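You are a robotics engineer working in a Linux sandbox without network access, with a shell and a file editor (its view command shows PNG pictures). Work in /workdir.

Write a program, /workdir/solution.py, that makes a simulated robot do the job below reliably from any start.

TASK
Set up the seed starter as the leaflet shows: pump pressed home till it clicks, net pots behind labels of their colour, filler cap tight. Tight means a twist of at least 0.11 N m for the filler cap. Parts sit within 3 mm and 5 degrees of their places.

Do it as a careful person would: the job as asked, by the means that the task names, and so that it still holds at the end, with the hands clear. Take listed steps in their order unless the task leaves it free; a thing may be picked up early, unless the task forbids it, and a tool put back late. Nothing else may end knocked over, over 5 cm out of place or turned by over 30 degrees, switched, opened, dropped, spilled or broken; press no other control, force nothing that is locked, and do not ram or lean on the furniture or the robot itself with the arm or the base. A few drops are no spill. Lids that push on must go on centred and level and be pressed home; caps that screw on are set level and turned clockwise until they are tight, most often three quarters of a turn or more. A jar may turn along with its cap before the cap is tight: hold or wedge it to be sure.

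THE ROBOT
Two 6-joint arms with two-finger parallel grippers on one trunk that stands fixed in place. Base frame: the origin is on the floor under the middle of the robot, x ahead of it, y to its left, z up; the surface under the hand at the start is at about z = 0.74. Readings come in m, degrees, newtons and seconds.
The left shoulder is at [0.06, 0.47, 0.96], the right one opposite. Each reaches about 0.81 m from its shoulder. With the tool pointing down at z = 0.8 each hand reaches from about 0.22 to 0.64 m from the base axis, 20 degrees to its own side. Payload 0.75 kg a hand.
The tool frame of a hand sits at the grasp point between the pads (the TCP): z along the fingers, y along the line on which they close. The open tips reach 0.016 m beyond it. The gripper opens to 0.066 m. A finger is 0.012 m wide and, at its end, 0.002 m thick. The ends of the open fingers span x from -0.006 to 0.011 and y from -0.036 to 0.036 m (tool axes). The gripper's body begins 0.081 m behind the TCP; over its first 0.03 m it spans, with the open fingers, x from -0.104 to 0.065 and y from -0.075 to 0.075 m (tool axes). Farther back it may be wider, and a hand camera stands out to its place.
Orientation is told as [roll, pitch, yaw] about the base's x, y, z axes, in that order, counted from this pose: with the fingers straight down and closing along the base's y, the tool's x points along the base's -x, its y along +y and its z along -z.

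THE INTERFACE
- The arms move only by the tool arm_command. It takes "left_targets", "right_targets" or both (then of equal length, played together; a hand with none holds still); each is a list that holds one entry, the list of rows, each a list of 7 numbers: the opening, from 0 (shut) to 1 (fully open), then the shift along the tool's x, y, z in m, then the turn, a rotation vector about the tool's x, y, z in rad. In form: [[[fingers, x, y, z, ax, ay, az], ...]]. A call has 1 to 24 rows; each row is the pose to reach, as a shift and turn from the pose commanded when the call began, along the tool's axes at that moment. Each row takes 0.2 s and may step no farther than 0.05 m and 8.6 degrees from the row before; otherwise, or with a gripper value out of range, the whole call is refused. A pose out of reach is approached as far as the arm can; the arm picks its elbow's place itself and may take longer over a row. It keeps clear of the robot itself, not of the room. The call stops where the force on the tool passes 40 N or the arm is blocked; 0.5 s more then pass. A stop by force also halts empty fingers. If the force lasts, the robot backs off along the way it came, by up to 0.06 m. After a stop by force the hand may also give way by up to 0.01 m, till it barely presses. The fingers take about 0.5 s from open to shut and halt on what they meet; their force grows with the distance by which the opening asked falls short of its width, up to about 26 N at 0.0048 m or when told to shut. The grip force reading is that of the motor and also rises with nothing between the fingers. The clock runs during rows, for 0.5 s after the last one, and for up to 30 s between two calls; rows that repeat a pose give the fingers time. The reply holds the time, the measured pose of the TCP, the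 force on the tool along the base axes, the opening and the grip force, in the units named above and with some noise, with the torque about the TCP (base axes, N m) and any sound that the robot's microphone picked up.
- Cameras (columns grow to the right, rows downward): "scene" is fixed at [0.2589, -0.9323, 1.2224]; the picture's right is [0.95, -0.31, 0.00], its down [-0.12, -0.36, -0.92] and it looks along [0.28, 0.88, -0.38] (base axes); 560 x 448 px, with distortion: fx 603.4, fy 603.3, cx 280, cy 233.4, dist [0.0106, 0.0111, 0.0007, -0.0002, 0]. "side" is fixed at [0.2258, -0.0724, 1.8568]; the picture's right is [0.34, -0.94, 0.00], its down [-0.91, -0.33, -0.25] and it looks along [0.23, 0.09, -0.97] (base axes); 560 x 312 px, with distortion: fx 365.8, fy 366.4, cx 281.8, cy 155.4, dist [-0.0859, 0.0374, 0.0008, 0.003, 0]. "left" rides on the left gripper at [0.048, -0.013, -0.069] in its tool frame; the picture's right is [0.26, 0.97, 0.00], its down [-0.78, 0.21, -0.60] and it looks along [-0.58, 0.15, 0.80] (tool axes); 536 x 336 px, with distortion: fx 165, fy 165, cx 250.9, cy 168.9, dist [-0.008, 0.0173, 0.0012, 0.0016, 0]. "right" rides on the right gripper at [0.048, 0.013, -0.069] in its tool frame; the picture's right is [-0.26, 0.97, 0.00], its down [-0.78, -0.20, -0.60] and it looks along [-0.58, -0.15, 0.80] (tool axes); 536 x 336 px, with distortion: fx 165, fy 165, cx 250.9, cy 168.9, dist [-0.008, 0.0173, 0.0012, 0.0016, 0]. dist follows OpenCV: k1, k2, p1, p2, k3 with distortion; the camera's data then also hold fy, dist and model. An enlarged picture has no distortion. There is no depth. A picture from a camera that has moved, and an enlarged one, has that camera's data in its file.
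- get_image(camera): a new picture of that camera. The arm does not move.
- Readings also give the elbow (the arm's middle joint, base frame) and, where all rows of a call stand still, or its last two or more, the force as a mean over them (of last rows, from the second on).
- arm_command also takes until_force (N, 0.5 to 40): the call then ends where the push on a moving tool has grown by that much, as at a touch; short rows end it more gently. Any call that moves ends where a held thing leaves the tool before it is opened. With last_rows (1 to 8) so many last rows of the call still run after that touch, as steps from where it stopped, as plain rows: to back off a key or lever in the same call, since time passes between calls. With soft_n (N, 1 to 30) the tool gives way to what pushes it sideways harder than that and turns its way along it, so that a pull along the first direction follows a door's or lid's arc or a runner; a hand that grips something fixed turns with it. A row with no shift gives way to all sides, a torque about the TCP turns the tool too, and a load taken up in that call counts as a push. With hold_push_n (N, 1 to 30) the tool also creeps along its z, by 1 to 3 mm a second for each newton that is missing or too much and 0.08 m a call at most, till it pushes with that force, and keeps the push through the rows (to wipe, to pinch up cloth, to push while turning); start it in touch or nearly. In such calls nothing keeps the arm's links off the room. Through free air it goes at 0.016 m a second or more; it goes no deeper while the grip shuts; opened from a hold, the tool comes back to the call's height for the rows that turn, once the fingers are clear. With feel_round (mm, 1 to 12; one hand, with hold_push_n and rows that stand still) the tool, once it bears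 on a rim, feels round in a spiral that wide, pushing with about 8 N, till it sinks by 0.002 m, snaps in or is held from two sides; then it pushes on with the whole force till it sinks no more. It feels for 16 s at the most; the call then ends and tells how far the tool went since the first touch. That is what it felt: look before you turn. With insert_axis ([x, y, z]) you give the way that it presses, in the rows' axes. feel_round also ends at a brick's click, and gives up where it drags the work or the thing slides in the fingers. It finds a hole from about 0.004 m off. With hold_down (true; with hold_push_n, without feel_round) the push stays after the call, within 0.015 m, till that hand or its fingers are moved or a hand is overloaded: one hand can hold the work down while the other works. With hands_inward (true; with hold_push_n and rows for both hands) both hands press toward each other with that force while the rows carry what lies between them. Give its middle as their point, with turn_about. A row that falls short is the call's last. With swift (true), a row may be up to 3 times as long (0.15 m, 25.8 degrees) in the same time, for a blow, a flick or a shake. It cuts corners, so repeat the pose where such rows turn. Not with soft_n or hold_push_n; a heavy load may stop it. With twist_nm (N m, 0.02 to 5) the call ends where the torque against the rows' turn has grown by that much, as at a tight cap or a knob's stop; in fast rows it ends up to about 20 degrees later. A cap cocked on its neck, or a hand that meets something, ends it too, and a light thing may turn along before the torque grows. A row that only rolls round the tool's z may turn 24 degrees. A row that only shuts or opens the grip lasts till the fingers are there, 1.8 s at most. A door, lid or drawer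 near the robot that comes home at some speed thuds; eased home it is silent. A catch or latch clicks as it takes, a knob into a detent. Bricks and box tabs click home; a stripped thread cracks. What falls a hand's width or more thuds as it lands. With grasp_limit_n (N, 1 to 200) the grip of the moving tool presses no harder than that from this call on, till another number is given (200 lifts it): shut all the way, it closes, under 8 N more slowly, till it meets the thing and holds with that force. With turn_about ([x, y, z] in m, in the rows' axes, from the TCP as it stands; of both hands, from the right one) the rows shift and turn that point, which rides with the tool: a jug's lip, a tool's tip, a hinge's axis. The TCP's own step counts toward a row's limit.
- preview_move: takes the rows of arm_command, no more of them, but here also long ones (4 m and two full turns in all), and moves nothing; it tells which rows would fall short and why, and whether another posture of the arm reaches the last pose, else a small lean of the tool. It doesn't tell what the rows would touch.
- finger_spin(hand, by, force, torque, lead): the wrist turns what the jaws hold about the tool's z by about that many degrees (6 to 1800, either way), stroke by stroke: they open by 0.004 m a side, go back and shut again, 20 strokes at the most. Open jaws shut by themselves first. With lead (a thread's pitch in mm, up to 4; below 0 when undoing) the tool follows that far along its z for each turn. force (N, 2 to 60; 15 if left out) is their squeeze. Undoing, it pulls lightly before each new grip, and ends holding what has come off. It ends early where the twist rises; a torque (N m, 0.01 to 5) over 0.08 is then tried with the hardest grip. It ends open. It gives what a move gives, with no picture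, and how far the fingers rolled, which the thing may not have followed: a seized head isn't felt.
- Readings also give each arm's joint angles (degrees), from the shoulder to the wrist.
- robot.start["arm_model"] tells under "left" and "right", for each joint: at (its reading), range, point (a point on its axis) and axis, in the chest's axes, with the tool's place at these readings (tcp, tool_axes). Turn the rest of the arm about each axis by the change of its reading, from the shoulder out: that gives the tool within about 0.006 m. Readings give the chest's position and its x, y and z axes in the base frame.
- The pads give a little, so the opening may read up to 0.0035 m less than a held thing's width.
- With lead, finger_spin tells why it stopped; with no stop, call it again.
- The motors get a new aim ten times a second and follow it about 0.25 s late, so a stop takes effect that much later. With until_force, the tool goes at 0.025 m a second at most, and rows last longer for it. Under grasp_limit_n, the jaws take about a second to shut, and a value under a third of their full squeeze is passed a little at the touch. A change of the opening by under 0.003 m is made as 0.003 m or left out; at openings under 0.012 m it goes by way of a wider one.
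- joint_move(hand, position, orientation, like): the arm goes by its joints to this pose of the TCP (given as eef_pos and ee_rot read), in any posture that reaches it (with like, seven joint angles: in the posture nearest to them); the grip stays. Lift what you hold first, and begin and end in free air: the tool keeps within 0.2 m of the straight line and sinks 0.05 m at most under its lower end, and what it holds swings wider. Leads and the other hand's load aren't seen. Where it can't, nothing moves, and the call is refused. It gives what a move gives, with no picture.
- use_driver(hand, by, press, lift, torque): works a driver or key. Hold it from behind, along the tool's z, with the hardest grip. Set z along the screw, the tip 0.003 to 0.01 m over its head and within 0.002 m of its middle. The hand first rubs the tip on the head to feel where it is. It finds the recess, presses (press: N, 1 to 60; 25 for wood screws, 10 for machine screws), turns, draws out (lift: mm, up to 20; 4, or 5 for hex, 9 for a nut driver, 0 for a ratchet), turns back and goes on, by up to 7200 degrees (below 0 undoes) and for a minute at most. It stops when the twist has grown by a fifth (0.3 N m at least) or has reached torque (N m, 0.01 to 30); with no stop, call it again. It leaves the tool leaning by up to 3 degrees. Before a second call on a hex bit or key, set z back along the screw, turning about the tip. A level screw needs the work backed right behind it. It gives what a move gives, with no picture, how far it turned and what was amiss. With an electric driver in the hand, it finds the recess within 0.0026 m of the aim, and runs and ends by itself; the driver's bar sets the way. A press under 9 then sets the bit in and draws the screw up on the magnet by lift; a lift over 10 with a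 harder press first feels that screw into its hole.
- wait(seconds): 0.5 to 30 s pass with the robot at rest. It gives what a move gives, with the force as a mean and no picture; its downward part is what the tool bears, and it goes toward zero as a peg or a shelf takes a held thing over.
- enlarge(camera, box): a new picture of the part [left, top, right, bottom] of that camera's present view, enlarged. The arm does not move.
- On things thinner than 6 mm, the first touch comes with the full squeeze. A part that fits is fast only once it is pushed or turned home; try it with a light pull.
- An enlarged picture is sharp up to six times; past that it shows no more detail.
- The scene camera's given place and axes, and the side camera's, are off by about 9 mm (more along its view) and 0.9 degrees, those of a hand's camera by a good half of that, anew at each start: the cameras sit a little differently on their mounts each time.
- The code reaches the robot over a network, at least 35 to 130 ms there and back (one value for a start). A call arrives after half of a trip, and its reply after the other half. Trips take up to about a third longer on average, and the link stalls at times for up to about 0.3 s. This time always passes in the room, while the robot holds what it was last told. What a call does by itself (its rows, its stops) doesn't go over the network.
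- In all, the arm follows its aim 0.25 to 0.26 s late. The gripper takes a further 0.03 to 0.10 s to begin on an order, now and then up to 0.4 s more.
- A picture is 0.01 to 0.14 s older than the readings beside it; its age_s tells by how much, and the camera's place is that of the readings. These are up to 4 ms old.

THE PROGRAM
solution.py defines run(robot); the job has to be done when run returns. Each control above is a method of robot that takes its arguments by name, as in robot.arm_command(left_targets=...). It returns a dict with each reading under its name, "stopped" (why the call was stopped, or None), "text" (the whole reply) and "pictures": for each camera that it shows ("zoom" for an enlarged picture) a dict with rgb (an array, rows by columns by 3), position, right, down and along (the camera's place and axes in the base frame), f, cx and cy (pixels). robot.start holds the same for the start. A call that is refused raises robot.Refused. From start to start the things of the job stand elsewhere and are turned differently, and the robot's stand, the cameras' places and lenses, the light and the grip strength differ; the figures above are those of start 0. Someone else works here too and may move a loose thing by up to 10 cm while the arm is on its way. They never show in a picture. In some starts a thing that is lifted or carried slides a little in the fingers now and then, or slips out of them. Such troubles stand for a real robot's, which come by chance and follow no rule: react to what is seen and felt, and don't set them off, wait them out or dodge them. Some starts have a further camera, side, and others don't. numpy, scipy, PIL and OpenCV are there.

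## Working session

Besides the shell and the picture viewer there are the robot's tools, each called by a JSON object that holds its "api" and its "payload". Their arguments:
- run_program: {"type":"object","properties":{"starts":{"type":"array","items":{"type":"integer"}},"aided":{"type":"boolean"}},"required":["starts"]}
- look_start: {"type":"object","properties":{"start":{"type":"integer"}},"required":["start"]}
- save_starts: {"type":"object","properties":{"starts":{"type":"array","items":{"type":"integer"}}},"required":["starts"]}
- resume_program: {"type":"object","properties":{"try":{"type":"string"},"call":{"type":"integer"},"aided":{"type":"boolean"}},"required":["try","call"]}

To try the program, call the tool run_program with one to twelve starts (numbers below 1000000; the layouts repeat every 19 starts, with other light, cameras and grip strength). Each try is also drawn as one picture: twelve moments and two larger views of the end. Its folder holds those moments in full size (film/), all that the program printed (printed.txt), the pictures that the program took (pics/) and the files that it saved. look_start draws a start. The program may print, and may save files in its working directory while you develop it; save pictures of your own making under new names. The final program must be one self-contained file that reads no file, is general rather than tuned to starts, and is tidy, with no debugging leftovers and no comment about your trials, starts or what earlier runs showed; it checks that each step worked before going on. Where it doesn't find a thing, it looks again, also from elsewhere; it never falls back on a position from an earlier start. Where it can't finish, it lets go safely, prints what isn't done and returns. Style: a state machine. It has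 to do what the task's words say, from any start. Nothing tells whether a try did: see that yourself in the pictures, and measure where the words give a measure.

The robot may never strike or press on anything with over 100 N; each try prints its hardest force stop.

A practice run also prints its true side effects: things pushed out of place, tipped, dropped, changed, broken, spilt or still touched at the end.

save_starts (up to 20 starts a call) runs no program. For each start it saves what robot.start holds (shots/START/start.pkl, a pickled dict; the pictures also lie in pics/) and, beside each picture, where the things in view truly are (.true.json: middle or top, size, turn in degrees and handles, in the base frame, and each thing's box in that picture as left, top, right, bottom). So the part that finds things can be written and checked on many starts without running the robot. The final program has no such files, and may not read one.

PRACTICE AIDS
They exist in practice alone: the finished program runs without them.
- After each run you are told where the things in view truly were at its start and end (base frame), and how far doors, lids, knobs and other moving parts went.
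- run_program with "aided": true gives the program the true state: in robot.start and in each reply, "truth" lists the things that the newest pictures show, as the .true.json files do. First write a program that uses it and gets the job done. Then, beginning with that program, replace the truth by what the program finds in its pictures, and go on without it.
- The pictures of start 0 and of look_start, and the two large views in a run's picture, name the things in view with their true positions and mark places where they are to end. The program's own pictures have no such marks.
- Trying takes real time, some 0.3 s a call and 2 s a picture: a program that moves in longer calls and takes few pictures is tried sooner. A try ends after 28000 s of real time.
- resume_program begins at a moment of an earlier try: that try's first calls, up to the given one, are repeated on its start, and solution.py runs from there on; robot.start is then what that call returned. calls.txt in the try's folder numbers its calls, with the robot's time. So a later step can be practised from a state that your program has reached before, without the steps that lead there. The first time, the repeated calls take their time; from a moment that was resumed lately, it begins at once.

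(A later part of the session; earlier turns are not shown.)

```bash
cd /workdir; cat src/m0_head.py src/m1_geometry.py src/m2_shapes.py src/m3_kinds.py
```

```text
"""Sets up the seed starter in the order of its leaflet.

The program surveys the table with the hand cameras, calibrates both arms on the tank and
draws the tank to where both hands reach it from above. Then it puts in the pump, deck,
net pots, peat cones, domes, filler cap, lamp post and hood. Each step is a state of the
machine in Job; a part counts as fitted only when a picture shows it in its place.

Lengths are in metres and angles in radians; shapes and grips are given in millimetres.
"""
from dataclasses import dataclass, field, replace
from functools import cached_property

import cv2
import numpy as np
from scipy.spatial import ConvexHull
from scipy.spatial.transform import Rotation

MM = 0.001
DEG = np.pi / 180
X, Y, Z = 0, 1, 2
UP = np.array([0.0, 0.0, 1.0])
TABLE_TOP = 0.74
MAT_TOP = 0.748


class Trouble(Exception):
    """A step did not work; the state machine looks again and retries."""
# ------------------------------------------------------------------------------ geometry
# Poses are 4 x 4 matrices. All helpers also take stacks of their arguments.

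def shift(offset):
    offset = np.asarray(offset, float)
    pose = np.zeros(offset.shape[:-1] + (4, 4)) + np.eye(4)
    pose[..., :3, 3] = offset
    return pose


def about(axis, angle):
    angle = np.asarray(angle, float)
    i, j = (axis + 1) % 3, (axis + 2) % 3
    pose = np.zeros(angle.shape + (4, 4)) + np.eye(4)
    pose[..., i, i] = pose[..., j, j] = np.cos(angle)
    pose[..., j, i] = np.sin(angle)
    pose[..., i, j] = -pose[..., j, i]
    return pose


def rigid(motion):
    """The pose for six numbers: a shift and a rotation vector."""
    motion = np.asarray(motion, float)
    angle = length(motion[..., 3:])[..., None, None] / np.pi
    cross = np.cross(np.eye(3), motion[..., None, 3:])
    pose = shift(motion[..., :3])
    pose[..., :3, :3] += np.sinc(angle) * cross + np.sinc(angle / 2) ** 2 / 2 * cross @ cross
    return pose


def motion_of(pose):
    turn = Rotation.from_matrix(pose[..., :3, :3].reshape(-1, 3, 3)).as_rotvec()
    return np.concatenate([pose[..., :3, 3], turn.reshape(pose.shape[:-2] + (3,))], -1)


def inverse(pose):
    result = np.zeros_like(pose) + np.eye(4)
    result[..., :3, :3] = np.swapaxes(pose[..., :3, :3], -1, -2)
    result[..., :3, 3] = -np.einsum("...ji,...j->...i", pose[..., :3, :3], pose[..., :3, 3])
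    return result


def transport(pose):
    """The matrix that turns a small motion in the outer frame into the same motion in the pose's frame."""
    back = pose[:3, :3].T
    return np.block([[back, -back @ np.cross(np.eye(3), pose[:3, 3])], [np.zeros((3, 3)), back]])


def apply(pose, points):
    moved = np.atleast_2d(points) @ np.swapaxes(pose[..., :3, :3], -1, -2) + pose[..., None, :3, 3]
    return moved[..., 0, :] if np.ndim(points) == 1 else moved


def length(vector):
    return np.sqrt(np.einsum("...i,...i->...", vector, vector))


def unit(vector):
    return vector / (length(vector)[..., None] + 1e-12)


def wrap(angle):
    return (angle + np.pi) % (2 * np.pi) - np.pi


def yaw_of(pose):
    return np.arctan2(pose[..., 1, 0], pose[..., 0, 0])


def lean_of(pose):
    """The angle between the pose's z axis and the vertical."""
    return np.arccos(np.clip(pose[..., 2, 2], -1, 1))


def planar(x, y, z, yaw):
    return shift(np.stack(np.broadcast_arrays(x, y, z), -1)) @ about(Z, yaw)


def grid(*axes):
    """Every combination of the given values, one per row."""
    return np.stack(np.meshgrid(*axes, indexing="ij"), -1).reshape(-1, len(axes))


def full_turn(steps):
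    return np.arange(steps) * 2 * np.pi / steps
# -------------------------------------------------------------------------------- shapes

def section(half_x, half_y, radius, z, x=0.0, y=0.0, corners=32):
    """A level rounded rectangle, as a ring of points."""
    angle = full_turn(corners) + np.pi / corners
    way = np.c_[np.cos(angle), np.sin(angle)]
    reach = radius if radius >= max(half_x, half_y) else radius / np.cos(np.pi / corners)
    flat = np.sign(way) * [half_x - radius, half_y - radius] + reach * way + [x, y]
    return np.c_[flat, np.full(corners, z)] * MM


def lathe(profile, x=0.0, y=0.0):
    return [section(radius, radius, radius, z, x, y) for radius, z in profile]


def loft(profile, x=0.0, y=0.0, corners=32):
    return [section(*level, x, y, corners) for level in profile]


def closed(rings):
    return [0 * rings[0] + rings[0].mean(0), *rings, 0 * rings[-1] + rings[-1].mean(0)]


class Mesh:
    """Surfaces through rings of points, and the edges of them that a camera sees."""

    def __init__(self, surfaces, painted=()):
        vertices, faces, edges = [], [], []
        first = face = 0
        for rings in surfaces:
            count = len(rings[0])
            this = np.arange(count)
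            after = (this + 1) % count
            for level, ring in enumerate(rings[:-1]):
                low, high = first + level * count, first + (level + 1) * count
                faces.append(np.c_[low + this, low + after, high + after, high + this])
                edges.append(np.c_[low + after, high + after, face + this, face + after, 0 * this])
                if level:
                    drawn = 0 * this + any(ring is line for line in painted)
                    edges.append(np.c_[low + this, low + after, face - count + this, face + this, drawn])
                face += count
            vertices += rings
            first += len(rings) * count
        self.vertices, self.edges = np.vstack(vertices), np.vstack(edges)
        self.quads = self.vertices[np.vstack(faces)]
        self.middles = self.quads.mean(1)
        self.normals = unit(np.cross(self.quads[:, 2] - self.quads[:, 0], self.quads[:, 3] - self.quads[:, 1]))
        self.centre = (self.vertices.min(0) + self.vertices.max(0)) / 2
        self.radius = length(self.vertices - self.centre).max()

    def facing(self, eye):
        return np.einsum("ij,ij->i", eye - self.middles, self.normals) > 0

    def hides(self, eye, points):
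        """Which of the points lie behind the mesh as seen from the eye."""
        rays, distance = unit(points - eye), length(points - eye)
        hidden = length(np.cross(rays, self.centre - eye)) < self.radius
        if hidden.any():
            front = self.facing(eye)
            quads, normals = self.quads[front] - eye, self.normals[front]
            sides = np.cross(quads, np.roll(quads, -1, 1)).reshape(-1, 3)
            inside = (rays[hidden] @ sides.T).reshape(hidden.sum(), -1, 4).max(2) <= 1e-12
            depth = np.einsum("ij,ij->i", self.middles[front] - eye, normals)
            depth = depth / np.minimum(rays[hidden] @ normals.T, -1e-9)
            hidden[hidden] = (inside & (depth < distance[hidden, None] - 0.7 * MM)).any(1)
        return hidden

    def outline(self, eye, spacing):
        """Points on the visible outline, that far apart in angle, and their outward normals."""
        front = self.facing(eye)
        one, other = front[self.edges[:, 2]], front[self.edges[:, 3]]
        seen = (one != other) | (one & (self.edges[:, 4] > 0))
        edges = self.edges[seen]
        start, span = self.vertices[edges[:, 0]], self.vertices[edges[:, 1]] - self.vertices[edges[:, 0]]
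        ray = start + span / 2 - eye
        steps = length(np.cross(span, ray)) / length(ray) ** 2 / spacing
        before = np.r_[0, np.cumsum(steps)]
        place = np.arange(0.5, before[-1], max(1, before[-1] / 900))
        index = np.searchsorted(before, place) - 1
        points = start[index] + span[index] * ((place - before[index]) / steps[index])[:, None]
        normals = unit(np.cross(span[index], points - eye))
        inner = self.middles[np.where(other[seen], edges[:, 3], edges[:, 2])[index]]
        normals *= np.sign(np.einsum("ij,ij->i", points - inner, normals))[:, None]
        clear = ~self.hides(eye, points + 0.1 * MM * normals)
        return points[clear], normals[clear]


def block(half_x, half_y, radius, bottom, top, x=0.0, y=0.0):
    """An upright prism with rounded corners: its middle, half sizes and corner radius."""
    return np.array([x, y, (bottom + top) / 2, half_x, half_y, (top - bottom) / 2, radius]) * MM


def rod(radius, bottom, top, x=0.0, y=0.0):
    return block(radius, radius, radius, bottom, top, x, y)


def block_distance(solid, points):
    """The signed distance of points from a block, both in the same frame."""
    beyond = np.abs(points - solid[:3]) - solid[3:6]
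    x, y, z = beyond[..., X] + solid[6], beyond[..., Y] + solid[6], beyond[..., Z]
    flat = np.hypot(np.maximum(x, 0), np.maximum(y, 0)) + np.minimum(np.maximum(x, y), 0) - solid[6]
    return np.hypot(np.maximum(flat, 0), np.maximum(z, 0)) + np.minimum(np.maximum(flat, z), 0)


def block_points(solids, spacing):
    """Points spread over the surfaces of blocks."""
    found = []
    for solid in solids:
        points = grid(*[np.linspace(-half, half, int(2 * half / spacing) + 2) for half in solid[3:6]])
        points = points[(np.abs(points) > solid[3:6] - 1e-6).any(1)]
        core = np.clip(points[:, :2], solid[6] - solid[3:5], solid[3:5] - solid[6])
        rim = points[:, :2] - core
        points[:, :2] = core + unit(rim) * np.minimum(length(rim), solid[6])[:, None]
        found.append(points + solid[:3])
    return np.vstack(found)


def finger_rings(side, opening, swell=0.0, levels=None):
    """One finger in the hand's frame, whose origin lies between the two fingertips."""
    depth, back, front, inner, outer = np.array(FINGER, float).T
    rings = []
    for level in depth[::-1] if levels is None else levels:
        low, high, near, far = (np.interp(level, depth, edge) for edge in (back, front, inner, outer))
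        rings.append(section((high - low) / 2 + swell, (far - near) / 2 + swell, 0, swell - level,
                             (high + low) / 2, side * (opening / MM + near + far) / 2, 4))
    return rings


def finger_mesh(opening, swell=0.0):
    return Mesh([closed(finger_rings(side, opening, swell)) for side in (1, -1)])


def finger_points(opening):
    corners = np.array([finger_rings(side, opening, levels=(0, 5, 10, 17, 25, 35, 47, 60, 72, 88))
                        for side in (1, -1)])
    return np.stack([corners, (corners + np.roll(corners, 1, 2)) / 2]).reshape(-1, 3)


# Per depth behind the tip: the finger's extent along x, and its inner and outer face.
FINGER = [(0, -5.1, 5.1, 0, 1.9), (48, -23.8, 14.7, 5.1, 23.2), (60, -29.8, 24.2, 6.7, 25.9),
          (70, -29.8, 24.2, 7.7, 25.9), (74, -24, 16, 7.7, 25.9), (91, -24, 16, 7.7, 25.9)]
BODY_SWELL = 8 * MM
BODY_POINTS = block_points([block(20, 69, 0, -116, -96, -4), block(8, 18, 0, -100, -86, 45),
                            block(28, 19, 0, -150, -112, -78), rod(26, -230, -140)], 24 * MM)
HAND_CORNERS = np.vstack([finger_points(0.0), finger_points(20 * MM), BODY_POINTS])
HAND_CORNERS = HAND_CORNERS[ConvexHull(HAND_CORNERS).vertices]
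# ------------------------------------------------------------------- the parts of the kit

@dataclass(eq=False)
class Grip:
    """A way to hold a part: the hand's pose in the part's frame."""
    pose: np.ndarray
    width: float
    cost: float = 0.0
    fits: bool = True


def grips_across(axis, width, point, leans, beyond=2.0, cost=0.0, fits=True):
    """Grips that close along an axis of the part, leaning about it, with the camera on either side."""
    closing = {X: about(Z, np.pi / 2), Y: np.eye(4), Z: about(X, np.pi / 2)}[axis]
    return [Grip(shift(np.array(point) * MM) @ closing @ about(Y, np.pi + lean * DEG) @ shift(UP * beyond * MM)
                 @ about(Z, side), width * MM, cost, fits) for lean in leans for side in (0, np.pi)]


@dataclass(eq=False)
class Kind:
    """A kind of part. Its frame has z up and its origin at the foot, as the part is fitted."""
    name: str
    colours: list
    mesh: Mesh
    solids: list
    rests: list
    grips: list = field(default_factory=list)
    symmetry: int = 0
    squeeze: float = 200.0
    mass: float = 0.02

    def __post_init__(self):
        self.points = block_points(self.solids, 11 * MM)
        lowest = [apply(rest, self.mesh.vertices)[:, Z].min() for rest in self.rests]
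        self.rests = [shift(-np.r_[apply(rest, self.mesh.centre)[:2], low]) @ rest
                      for rest, low in zip(self.rests, lowest)]
        self.grips = [grip for grip in self.grips if self.suits(grip)]

    def suits(self, grip):
        """Whether the hand meets the part only with its fingertips."""
        points = apply(grip.pose, np.vstack([finger_points(grip.width), BODY_POINTS]))
        distance = np.min([block_distance(solid, points) for solid in self.solids], 0)
        return distance.min() > -1.6 * MM and distance[-len(BODY_POINTS):].min() > BODY_SWELL + 5 * MM

    @property
    def twins(self):
        """The turns about z that leave the part as it is; symmetry 0 stands for a round part."""
        return about(Z, full_turn(self.symmetry or 24))

    def yaws(self, rest):
        """Yaws, finely enough spaced for a search, in which the part looks different as it rests."""
        steps = 2 * int(self.mesh.radius / 0.007 + 7)
        if abs(rest[2, 2]) < 0.9:
            return full_turn(steps)
        return full_turn(steps)[:steps // self.symmetry if self.symmetry else 1]


STANDING, INVERTED = np.eye(4), about(X, np.pi)
HOLE_PITCH, OPENING_Y, TANK_TOP = 63.7, -22.0, 62.0
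PUMP_SEAT, NECK, SOCKET = (32.0, OPENING_Y), (-88.0, 38.0), (0.0, 44.0)
POT_COLOURS = ("green", "purple", "orange")
SIDEWAYS = (0, 10, 20, 30, 45, 60, 75, 90, 105, 120, 135, 150, 165, 180)
LEANS = (0, 10, -10, 20, -20, 32, -32, 45, -45)
ALL_ROUND = range(0, 360, 15)


def lying(degrees=90):
    return about(Y, degrees * DEG)


def tank_kind():
    body = closed(loft([(122.3, 61.3, 7.6, 0), (125, 64, 10.3, 2.7), (125, 64, 10.3, 61.8), (124.8, 63.8, 10, 62)]))
    body[-1:] = loft([(95.1, 24.1, 0.3, 62), (95.1, 24.1, 0.3, 58.2)], 0, OPENING_Y) + loft(
        [(120, 59, 5, 58.2), (120, 59, 5, 3), (0, 0, 0, 3)])
    socket = loft([(15.05, 11.2, 1, 62), (15.05, 11.2, 1, 86), (11.35, 7.35, 0.3, 86), (11.35, 7.35, 0.3, 62),
                   (0, 0, 0, 62)], *SOCKET, 12)
    neck = lathe([(12.8, 62), (12.8, 71.8), (9, 71.8), (9, 62), (0, 62)], *NECK)
    seat = lathe([(16.4, 7.19), (15.9, 7.2), (0, 7.2)], *PUMP_SEAT)
    solids = [block(125, 64, 10, 0, 6), block(125, 9, 5, 0, 62, 0, -55), block(125, 31, 10, 0, 62, 0, 33),
              block(15, 64, 10, 0, 62, 110), block(15, 64, 10, 0, 62, -110),
              block(15, 11.2, 1, 62, 86, *SOCKET), rod(12.8, 62, 72, *NECK)]
    grips = (grips_across(X, 30, (*SOCKET, 72), LEANS) + grips_across(Y, 22.4, (*SOCKET, 72), LEANS)
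             + grips_across(Y, 18, (0, -55, 52), LEANS, cost=1.0))
    return Kind("tank", ["pale"], Mesh([body, socket, neck, seat], [seat[1]]), solids, [STANDING], grips, 1)


def pump_kind():
    mesh = Mesh([closed(lathe([(15, 0), (15, 17), (12.2, 19.7), (6.55, 19.7), (6.55, 46), (5.5, 47)]))])
    grips = (grips_across(Y, 13, (0, 0, 29), SIDEWAYS[:10]) + grips_across(Y, 13, (0, 0, 38), (0, 10, 20), cost=1.0)
             + grips_across(Y, 30, (0, 0, 9), SIDEWAYS[4:], fits=False)
             + grips_across(Z, 47, (0, 0, 23.5), (0,), cost=1.0, fits=False))
    return Kind("pump", ["blue", "pale"], mesh, [rod(15, 0, 20), rod(6.5, 20, 47)], [STANDING, lying(), lying(106)], grips)


def deck_kind():
    plate = closed(loft([(94.5, 23.5, 1, 0), (94.5, 23.5, 1, 6.5), (99.6, 28.5, 6.5, 6.5), (99.6, 28.5, 6.5, 16.5)]))
    holes = [lathe([(17.9, 16.51), (17.4, 16.52), (0, 16.53)], place * HOLE_PITCH) for place in (-1, 0, 1)]
    solids = [block(99.6, 5.5, 3, 0, 16.5, 0, y) for y in (-23, 23)] + [
        block(half, 28.5, 3, 0, 16.5, x) for x, half in ((-90.3, 9.3), (-31.8, 14.4), (31.8, 14.4), (90.3, 9.3))]
    grips = grips_across(Y, 57, (0, 0, 11.5), LEANS, 1.5) + grips_across(
        X, 30, (HOLE_PITCH / 2, 0, 9), LEANS[:7], cost=3.0)
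    return Kind("deck", ["pale"], Mesh([plate, *holes], [hole[1] for hole in holes]), solids, [STANDING], grips, 2,
                mass=0.08)


def pot_kind(colour):
    mesh = Mesh([closed(lathe([(14, 0), (16.9, 32), (20, 32), (20, 43), (19, 44), (15.9, 44), (12, 3)]))])
    grips = grips_across(Y, 40, (0, 0, 38), SIDEWAYS[:8], 1.0) + grips_across(
        Y, 31, (0, 0, 14), SIDEWAYS[5:], fits=False) + grips_across(Z, 44, (0, 0, 22), (0,), cost=2.0, fits=False)
    return Kind(colour + " net pot", [colour], mesh, [rod(15, 0, 16), rod(16.5, 16, 32), rod(20, 32, 44)],
                [STANDING, lying(79.4), INVERTED], grips, squeeze=14.0)


def cone_kind():
    rings = closed(lathe([(10.8, 0), (13.45, 45.8), (11.6, 47.6), (3.1, 47.6)]))
    grips = (grips_across(Y, 26.4, (0, 0, 39.5), SIDEWAYS[:8], 1.0) + grips_across(Y, 24, (0, 0, 20), SIDEWAYS[4:], fits=False)
             + grips_across(Z, 47.6, (0, 0, 23.8), (0,), cost=1.0, fits=False))
    return Kind("peat cone", ["brown"], Mesh([rings], [rings[-2]]), [rod(12, 0, 24), rod(13.4, 24, 47.6)],
                [STANDING, lying(86.7), INVERTED], grips, squeeze=6.0)


def dome_kind():
    mesh = Mesh([closed(lathe([(24, 0), (23.4, 31), (22, 35), (8, 36.5)]))])
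    return Kind("dome", ["pale"], mesh, [rod(24, 0, 37)], [STANDING, lying(91), INVERTED],
                grips_across(Y, 47.5, (0, 0, 20), SIDEWAYS), squeeze=8.0)


def cap_kind():
    mesh = Mesh([closed(lathe([(13.6, 13), (13.6, 0), (16.9, 0), (16.9, 15), (15.9, 16)]))])
    grips = grips_across(Y, 34, (0, 0, 7), (0,), 1.0) + grips_across(
        Y, 34, (0, 0, 8), SIDEWAYS[1:], 1.0, fits=False)
    return Kind("filler cap", ["blue"], mesh, [rod(17, 0, 16)], [STANDING, lying(), INVERTED], grips)


def post_kind():
    mesh = Mesh([closed(loft([(10.95, 7, 1, 0), (10.95, 7, 1, 118), (7.9, 5, 1, 118), (7.9, 5, 1, 142)], corners=12))])
    leans = [lean for lean in range(-135, 136, 15)]
    grips = [grip for axis, width, cost in ((Y, 14, 0.0), (X, 22, 0.3))
             for height, extra in ((75, 0.0), (100, 0.5))
             for grip in grips_across(axis, width, (0, 0, height), leans, 4.0, cost + extra)]
    return Kind("lamp post", ["pale"], mesh, [block(11, 7, 1, 0, 118), block(8, 5, 1, 118, 142)],
                [STANDING, about(X, np.pi / 2), lying()], grips, 2, mass=0.06)


def hood_kind():
    lamp = closed(loft([(95, 28, 12.4, 1), (95, 28, 12.4, 16)], 0, -66))
    socket = loft([(11, 8, 1, 1), (14.25, 11.1, 1.5, 1), (14.25, 11.1, 1.5, 23), (8.3, 5.4, 0.8, 23),
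                   (8.3, 5.4, 0.8, 1), (11, 8, 1, 1)], corners=12)
    arm = closed(loft([(11.8, 14.5, 0, 5), (11.8, 14.5, 0, 12.5)], 0, -24.5, 4))
    solids = [block(95, 28, 12, 0, 16, 0, -66), block(14.25, 11.1, 1, 0, 23), block(11.8, 14.5, 0, 0, 12.5, 0, -24.5)]
    grips = (grips_across(Y, 22.2, (0, 0, 18), LEANS, 2.0) + grips_across(Y, 56, (0, -66, 8), LEANS, cost=4.0)
             + grips_across(X, 23.6, (0, -24, 7), LEANS, cost=1.0, fits=False))
    return Kind("lamp hood", ["pale"], Mesh([lamp, socket, arm]), solids, [STANDING], grips, 1, mass=0.12)


TANK, PUMP, DECK, CONE, DOME = tank_kind(), pump_kind(), deck_kind(), cone_kind(), dome_kind()
CAP, POST, HOOD = cap_kind(), post_kind(), hood_kind()
POTS = {colour: pot_kind(colour) for colour in POT_COLOURS}


@dataclass(eq=False)
class Slot:
    """A part's place in the tank's frame.

    The part enters its seat at the height `mouth` above that place and is free of the tank at `rise`.
    Where the fingers lack room, they may let it slide the last `drop` into its seat.
    """
    kind: Kind
    pose: np.ndarray
    mouth: float
    rise: float
    drop: float
    thing: object = None
    secured: bool = False


# The hood's weight takes up the play of the post in its socket and its own on the post.
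HOOD_DROOP = shift([0, -3.8 * MM, 0]) @ about(X, 4 * DEG)


def leaflet_slots(labels):
    """The places of all parts in the leaflet's order, given the colours of the labels along the tank's x axis."""
    holes = [(place * HOLE_PITCH, OPENING_Y) for place in (-1, 0, 1)]
    rows = [(PUMP, PUMP_SEAT, 7, 10, 72, 0), (DECK, (0, OPENING_Y), 56, 6, 28, 2),
            *[(POTS[colour], hole, 41, 32, 58, 8) for colour, hole in zip(labels, holes)],
            *[(CONE, hole, 44, 41, 60, 12) for hole in holes], *[(DOME, hole, 73, 19, 45, 0) for hole in holes],
            (CAP, NECK, 62, 10, 32, 0), (POST, SOCKET, 62, 24, 45, 0), (HOOD, SOCKET, 180, 23, 42, 0)]
    return [Slot(kind, shift(np.r_[place, height] * MM), *np.multiply(heights, MM)) for kind, place, height, *heights in rows]


# The order in which parts are searched for: those that are easy to tell come first.
KIT = [HOOD, DECK, *POTS.values(), CAP, PUMP, DOME, DOME, DOME, CONE, CONE, CONE, POST]
```

```bash
cd /workdir; cat src/m4_arm.py src/m5_world.py
```

```text
# ------------------------------------------------------------------------------ the arms

LINKS = [(Z, (0, 0, 0)), (Y, (0, 0, 0)), (Y, (0.05955, 0, 0.3)), (Z, (0, 0, 0.3)), (Y, (0, 0, 0)), (Z, (0, 0, 0))]
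UPPER_ARM, UPPER_ARM_BEND, FOREARM, WRIST_TO_TCP = np.hypot(0.05955, 0.3), np.arctan2(0.05955, 0.3), 0.3, 0.1997
LINK_MASSES = [(1, 0.8, (0.02, 0, 0.2)), (2, 0.75, (0, 0, 0.17)), (4, 0.15, (0, 0, 0.04)), (5, 0.65, (-0.005, 0, 0.1))]
JOINTS_LOW = np.array([-110, -60, 29, -115, 14, -171]) * DEG
JOINTS_HIGH = np.array([110, 67, 155, 115, 122, 171]) * DEG
TOOL_DOWN = about(Y, np.pi)
TCP_TO_TIPS = shift(np.array([3.2, 0, 16.3]) * MM)
WIDE_OPEN = 66 * MM
# How far each joint gives per N m, and the half width of its friction band, bare and per N m.
GIVE = np.array([0.62, 0.16, 0.2, 0.83, 0.68, 2.5]) * DEG
FRICTION = np.array([0.26, 0.28, 0.1, 0.1, 0.1, 0.3]) * DEG
FRICTION_PER_LOAD = np.array([0.03, 0.058, 0.085, 0.1, 0.05, 0.0]) * DEG
ROW_SHIFT, ROW_TURN, ROWS_PER_CALL = 0.045, 8.2 * DEG, 21


def link_frames(joints):
    """The frames of the six joints and of the TCP, from the shoulder."""
    frames = [np.eye(4)]
    for index, (axis, offset) in enumerate(LINKS):
        frames.append(frames[-1] @ shift(offset) @ about(axis, joints[..., index]))
    return frames[1:] + [frames[-1] @ shift(UP * WRIST_TO_TCP)]


def joints_for(tcp):
    """The joint angles that put the TCP at a pose from the shoulder, with elbow up and wrist bent down."""
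    wrist = tcp[..., :3, 3] - WRIST_TO_TCP * tcp[..., :3, Z]
    reach = length(wrist)
    slope = np.arctan2(length(wrist[..., :2]), wrist[..., Z])
    upper, fore = (np.arccos(np.clip((near ** 2 + reach ** 2 - far ** 2) / (2 * near * reach), -1, 1))
                   for near, far in ((UPPER_ARM, FOREARM), (FOREARM, UPPER_ARM)))
    waist = np.arctan2(wrist[..., Y], wrist[..., X])
    hand = about(Y, -slope - fore) @ about(Z, -waist) @ tcp
    return np.stack([waist, slope - upper - UPPER_ARM_BEND, upper + fore + UPPER_ARM_BEND,
                     np.arctan2(hand[..., 1, 2], hand[..., 0, 2]), lean_of(hand),
                     np.arctan2(hand[..., 2, 1], -hand[..., 2, 0])], -1)


def strain(joints):
    """A cost that grows toward the ends of the joints' ranges and is infinite beyond them."""
    room = np.minimum(joints - JOINTS_LOW, JOINTS_HIGH - joints)
    cost = 3 * np.exp(-np.maximum(room, 0) / (np.array([8, 5, 9, 20, 9, 12]) * DEG)).sum(-1)
    return np.where((room > 0).all(-1), cost, np.inf)


def jacobian(joints, offset=TCP_TO_TIPS):
    """How a point of the hand shifts and turns, in base axes, per joint."""
    frames = link_frames(joints)
    point = (frames[-1] @ offset)[..., :3, 3]
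    axes = [frame[..., :3, axis] for frame, (axis, _) in zip(frames, LINKS)]
    return np.stack([np.concatenate([np.cross(axis, point - frame[..., :3, 3]), axis], -1)
                     for axis, frame in zip(axes, frames)], -1)


def weight_torques(joints):
    frames = link_frames(joints)
    torques = np.zeros(joints.shape)
    for link, mass, centre in LINK_MASSES:
        place = apply(frames[link], np.array(centre))
        for index in range(1, link + 1):
            moment = np.cross(place - frames[index][..., :3, 3], -9.81 * mass * UP)
            torques[..., index] += (moment * frames[index][..., :3, LINKS[index][0]]).sum(-1)
    return torques


class Arm:
    """One arm: its calibrated kinematics, and commands that allow for its give and friction.

    Poses of the hand are those of the point between the fingertips. `errors` holds what the
    calibration finds: six joint offsets, the camera's misplacement and the shoulder's.
    """

    def __init__(self, robot, side):
        self.robot, self.side = robot, side
        self.signs = np.array([-1, 1, 1, -1, 1, -1]) if side == "left" else np.ones(6)
        self.shoulder = shift(np.add(robot.start["chest position"], robot.start["arm_model"][side]["point"][1]))
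        self.errors, self.colour_cast = np.zeros(15), np.zeros(2)
        self.opening = WIDE_OPEN
        self.held, self.grasp = None, None
        self.bias, self.sounds = np.zeros(6), ""
        self.read(robot.start)
        picture = robot.start["pictures"][side]
        self.nominal_mount = inverse(self.hand()) @ camera_pose(picture)
        self.lens = np.array(picture["rgb"].shape[1::-1]), picture["f"], np.array([picture["cx"], picture["cy"]])
        self.lose_aim()

    def read(self, reply):
        """Takes in a reply; the finer reading of the TCP sharpens the joint angles."""
        self.reply, self.restless = reply, True
        self.sounds += str(reply.get("heard", ""))
        self.width = reply[self.side + "_gripper_width"]
        joints = np.delete(reply[self.side + "_joint angles"], 2) * DEG * self.signs
        roll, pitch, yaw = np.array(reply[self.side + "_ee_rot"]) * DEG
        self.tcp = (shift(reply[self.side + "_eef_pos"]) @ about(Z, yaw) @ about(Y, pitch) @ about(X, roll)
                    @ TOOL_DOWN)
        weights = np.repeat([6.0, 0.85], 3)
        slopes = jacobian(joints, np.eye(4)) * weights[:, None]
        miss = pose_change(self.shoulder @ link_frames(joints)[-1], self.tcp) * weights
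        self.joints = joints + np.linalg.solve(slopes.T @ slopes + np.eye(6), slopes.T @ miss)
        if self.held:
            self.held.pose = self.hand() @ self.hold

    @property
    def hold(self):
        """The pose, in the hand's frame, of the part that it holds."""
        return inverse(self.grasp.pose)

    def base(self, errors=None):
        return shift((self.errors if errors is None else errors)[..., 12:]) @ self.shoulder

    def hand(self, joints=None, errors=None):
        joints = self.joints if joints is None else joints
        errors = self.errors if errors is None else errors
        return self.base(errors) @ link_frames(joints + errors[..., :6])[-1] @ TCP_TO_TIPS

    def forearm(self, joints=None):
        return self.base() @ link_frames(self.joints if joints is None else joints)[2]

    def mount(self, errors=None):
        return self.nominal_mount @ rigid((self.errors if errors is None else errors)[..., 6:12])

    def camera(self, joints=None):
        return self.hand(joints) @ self.mount()

    def solve(self, hand):
        return joints_for(inverse(self.base()) @ hand @ inverse(TCP_TO_TIPS)) - self.errors[:6]

    def lead(self, joints, way, push=np.zeros(6)):
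        """How far the command must lead joints that move that way, for the hand to exert a push."""
        weight = 9.81 * self.held.kind.mass if self.held else 0.0
        effort = np.einsum("...i,...ij->...j", push + np.r_[weight * UP, 0, 0, 0], jacobian(joints))
        effort -= weight_torques(joints)
        return GIVE * effort + way * (FRICTION + FRICTION_PER_LOAD * np.abs(effort))

    def lose_aim(self):
        """After a stop the robot's commanded pose is known only roughly."""
        self.aim, self.aim_known = self.tcp, False

    def regain_aim(self):
        """A joint move on the spot makes the commanded pose known again; only in free air."""
        if self.aim_known:
            return
        aim = self.shoulder @ link_frames(self.joints + self.lead(self.joints, 0))[-1]
        angles = Rotation.from_matrix((aim @ TOOL_DOWN)[:3, :3]).as_euler("xyz", degrees=True)
        try:
            self.read(self.robot.joint_move(hand=self.side, position=aim[:3, 3].tolist(), orientation=angles.tolist(),
                                            like=list(self.reply[self.side + "_joint angles"])))
        except self.robot.Refused:
            return
        self.aim, self.aim_known, self.bias = aim, not self.reply["stopped"], np.zeros(6)

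    def send(self, aims, **options):
        """Plays commanded TCP poses, one per row, and tells why the robot stopped early, if it did."""
        rows = []
        for aim in aims:
            last = rows[-1] if rows else self.aim
            step = motion_of(inverse(last) @ aim)
            parts = int(max(length(step[:3]) / ROW_SHIFT, length(step[3:]) / ROW_TURN)) + 1
            rows += [last @ rigid(step * (part + 1) / parts) for part in range(parts)]
        for first in range(0, len(rows), ROWS_PER_CALL):
            call = np.array(rows[first:first + ROWS_PER_CALL])
            targets = [[self.opening / WIDE_OPEN, *row] for row in motion_of(inverse(self.aim) @ call).tolist()]
            self.read(self.robot.arm_command(**{self.side + "_targets": [targets]}, **options))
            self.aim = call[-1]
            if self.reply["stopped"]:
                self.lose_aim()
                return self.reply["stopped"]
        return None

    def follow(self, path, push=np.zeros(6), rest=0, **options):
        """Moves through joint angles, one set per row, and rests for some rows at the last."""
        path = np.atleast_2d(path)
        way = np.clip(np.diff(np.vstack([self.joints, path]), axis=0) * min(len(path), 4) / (0.15 * DEG), -1, 1)
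        aims = self.shoulder @ link_frames(path + self.bias + self.lead(path, way, push))[-1]
        return self.send([*aims] + [aims[-1]] * rest, **options)

    def line(self, hand, step):
        """Joint angles along the straight way to a pose of the hand, no more than a step apart."""
        start = self.hand()
        change = motion_of(inverse(start) @ hand)
        rows = int(max(length(change[:3]) / step, length(change[3:]) / ROW_TURN / 0.9)) + 1
        return self.solve(start @ rigid(np.arange(1, rows + 1)[:, None] / rows * change))

    def go(self, hand, step=0.02, **options):
        return self.follow(self.line(hand, step), **options)

    def settle(self, hand, within=0.8 * MM, point=np.zeros(3), tries=4):
        """Corrects the pose in free air until a point of the hand lies that near its place."""
        target = self.solve(hand)
        for _ in range(tries):
            miss = apply(hand, point) - apply(self.hand(), point)
            if length(miss * [1, 1, 0.6]) < within and np.abs(target - self.joints).max() < 1.2 * DEG:
                break
            self.bias = np.clip(self.bias + 0.5 * (target - self.joints), -DEG, DEG)
            if self.follow(target):
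                break

    def relax(self):
        """Brings the command to where the hand is, so that it does not spring when the fingers open."""
        self.bias = np.zeros(6)
        self.follow(self.joints)

    def grip(self, opening, squeeze=None):
        self.opening = float(np.clip(opening, 0, WIDE_OPEN))
        self.send([self.aim], **({"grasp_limit_n": squeeze} if squeeze else {}))

    @property
    def twist(self):
        """The torque with which the hand turns clockwise about the vertical, friction included."""
        return self.reply[self.side + "_ft_torque"][Z]

    def heard(self, sound):
        return sound in self.sounds

    def pause(self, seconds=0.5):
        self.read(self.robot.wait(seconds=seconds))
        self.restless = False


def pose_change(start, end):
    """The shift and turn from one pose to another, in base axes."""
    return np.concatenate([end[..., :3, 3] - start[..., :3, 3], motion_of(end @ inverse(start))[..., 3:]], -1)


def camera_pose(picture):
    left, _, right = np.linalg.svd(np.c_[picture["right"], picture["down"], picture["along"]])
    pose = shift(picture["position"])
    pose[:3, :3] = left @ right
    return pose
# ----------------------------------------------------------------------------- the world

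FAR = 50 * MM
CELL = 2.5 * MM
CELLS = grid(np.arange(252) * CELL + 0.19, np.arange(-248, 248) * CELL, [0.0]).reshape(252, -1, 3)


@dataclass(eq=False)
class Obstacle:
    solids: list
    pose: np.ndarray

    def distance(self, points):
        """The signed distance of points from the obstacle, but no more than FAR."""
        local = apply(inverse(self.pose), points)
        solids = np.array(self.solids)
        low, high = (solids[:, :3] - solids[:, 3:6]).min(0) - FAR, (solids[:, :3] + solids[:, 3:6]).max(0) + FAR
        near = ((local > low) & (local < high)).all(-1)
        distance = np.full(near.shape, FAR)
        if near.any():
            distance[near] = np.minimum(np.min([block_distance(solid, local[near]) for solid in solids], 0), FAR)
        return distance


class Thing(Obstacle):
    """A part of the kit, where it is believed to be."""

    def __init__(self, kind, pose):
        super().__init__(kind.solids, pose)
        self.kind, self.riders = kind, []

    def move_to(self, pose):
        """Changes the pose, and that of the parts which are fitted to this one."""
        for rider in self.riders:
            rider.pose = pose @ inverse(self.pose) @ rider.pose
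        self.pose = pose

    @property
    def centre(self):
        return apply(self.pose, self.kind.mesh.centre)

    @property
    def points(self):
        return apply(self.pose, self.kind.points)


TABLE = Obstacle([block(400, 900, 0, 500, TABLE_TOP / MM, 600)], np.eye(4))
ROBOT_BASE = Obstacle([block(200, 700, 0, 700, 775), block(120, 700, 0, 700, 1300)], np.eye(4))
UNSURVEYED = Obstacle([block(400, 800, 0, 700, 895, 600), block(100, 800, 0, 700, 1100, 800)], np.eye(4))
POST_HOLDER = [block(20, 16, 0, 0, 14)]
HAND_SOLIDS = [block(30, 58, 20, -90, 0), block(80, 75, 40, -150, -85, -28), rod(40, -250, -150)]
FOREARM_RADIUS = 45 * MM


class World:
    """What stands on the table, and how much room it leaves to the arms."""

    def __init__(self, arms):
        self.arms = arms
        self.things = []
        self.fixtures = [TABLE, ROBOT_BASE, UNSURVEYED]
        self.mat = None
        self.table = np.ones(CELLS.shape[:2], bool)

    def over_mat(self, points):
        """How far within the mat's edge points lie, seen from above."""
        local = apply(inverse(self.mat.pose), points)
        return (self.mat.solids[0][3:5] - np.abs(local[..., :2])).min(-1)

    def ground(self, points, bearers=()):
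        """The height of the mat or table under points, or of some upright things that stand there."""
        height = np.where(self.over_mat(points) > 0, MAT_TOP, TABLE_TOP) if self.mat else MAT_TOP + 0 * points[..., Z]
        for bearer in bearers:
            local = apply(inverse(bearer.pose), points) * [1, 1, 0]
            for solid in bearer.solids:
                under = block_distance(solid, local + solid[Z] * UP) < 0
                height = np.where(under, np.maximum(height, bearer.pose[Z, 3] + solid[Z] + solid[5]), height)
        return height

    def rests_level(self, kind, pose, margin=0.0):
        """Whether a part lies wholly on the mat or wholly beside it."""
        over = self.over_mat(apply(pose, kind.points))
        return (over.min(-1) > margin) | (over.max(-1) < -margin)

    def settled(self, kind, pose):
        """The pose in which a part comes to rest there; across the mat's edge it may tip."""
        weight = apply(pose, kind.points.mean(0))
        angles = np.arange(-18, 19, 1.5) * DEG if self.mat and not self.rests_level(kind, pose) else [0.0]
        turns = grid([0], [0], [0], angles, angles, [0])
        poses = shift(weight) @ rigid(turns) @ shift(-weight) @ pose
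        points = apply(poses, kind.mesh.vertices if len(turns) == 1 else kind.points)
        rises = (self.ground(points) - points[..., Z]).max(1)
        best = np.argmin(rises + 0.002 * length(turns))
        return shift(rises[best] * UP) @ poses[best]

    def others(self, thing):
        return [other for other in self.things if other is not thing]

    def holder(self, thing):
        return next((arm for arm in self.arms if arm.held is thing), None)

    def obstacles(self, ignore=()):
        limbs = [limb for arm in self.arms if arm not in ignore
                 for limb in (Obstacle(HAND_SOLIDS, arm.hand()), Obstacle([rod(45, 0, 300)], arm.forearm()))]
        return [obstacle for obstacle in self.fixtures + self.things + limbs if obstacle not in ignore]

    def rooms(self, arm, joints, opening=None, ignore=()):
        """Per obstacle and set of joints, the distance from the arm; with its load, unless an opening is given."""
        own = [finger_points(max(arm.width, arm.opening) if opening is None else opening), BODY_POINTS]
        if arm.held and opening is None:
            own.append(apply(arm.hold, arm.held.kind.points))
        forearm = apply(arm.forearm(joints), np.outer([0.2, 0.25, 0.3], UP))
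        points = np.concatenate([forearm, apply(arm.hand(joints), np.vstack(own))], -2)
        swell = np.zeros(points.shape[-2])
        swell[:3], swell[3 + len(own[0]):][:len(BODY_POINTS)] = FOREARM_RADIUS, BODY_SWELL
        distances = [obstacle.distance(points) for obstacle in self.obstacles((*ignore, arm, arm.held))]
        return np.array([np.where(distance < FAR, distance - swell, FAR).min(-1) for distance in distances])

    def room(self, arm, joints, opening=None, ignore=()):
        return self.rooms(arm, joints, opening, ignore).min(0)

    def route(self, arm, goal, margin=22 * MM):
        """Joint angles that lead to the goal, with the shoulder raised as far as the way needs; or None."""
        best, best_room = None, -np.inf
        for lift in np.array([0, 4, 8, 13, 19, 26, 35]) * DEG:
            ends = [arm.joints, goal]
            raised = [end - np.eye(6)[1] * np.clip(end[1] - JOINTS_LOW[1], 0, lift) for end in ends]
            path = joint_path(arm, [ends[0], *raised, ends[1]])
            room = self.room(arm, path)
            along = np.r_[0, np.cumsum(length(np.diff(arm.hand(path)[:, :3, 3], axis=0)))]
            needed = np.minimum(margin, np.minimum(room[0] + 0.15 * along, room[-1] + 0.15 * (along[-1] - along)))
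            spare = (room - needed).min()
            if spare > -3 * MM:
                return path[1:]
            if spare > best_room and room.min() > min(6 * MM, room[0] - MM, room[-1] - MM):
                best, best_room = path[1:], spare
        return best

    def travel(self, arm, goal):
        """Takes the arm through free air to the given joint angles."""
        arm.regain_aim()
        path = self.route(arm, goal)
        if path is None:
            raise Trouble(f"no free way for the {arm.side} arm")
        arm.bias = np.zeros(6)
        if arm.follow(path, rest=1):
            raise Trouble(f"the {arm.side} arm was stopped on its way: {arm.reply['stopped']}")


def joint_path(arm, corners):
    """Joint angles along straight lines between corners, a row apart."""
    path = [corners[0]]
    for start, end in zip(corners, corners[1:]):
        hands = arm.hand(np.linspace(start, end, 9))
        steps = motion_of(inverse(hands[:-1]) @ hands[1:])
        stride = 28 * MM if arm.held else 36 * MM
        rows = int(np.ceil(8 * max(length(steps[:, :3]).max() / stride, length(steps[:, 3:]).max() / (7.5 * DEG))
                           - 1e-6))
        path += list(np.linspace(start, end, rows + 1)[1:])
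    return np.array(path + [corners[-1]] * (len(path) == 1))
```

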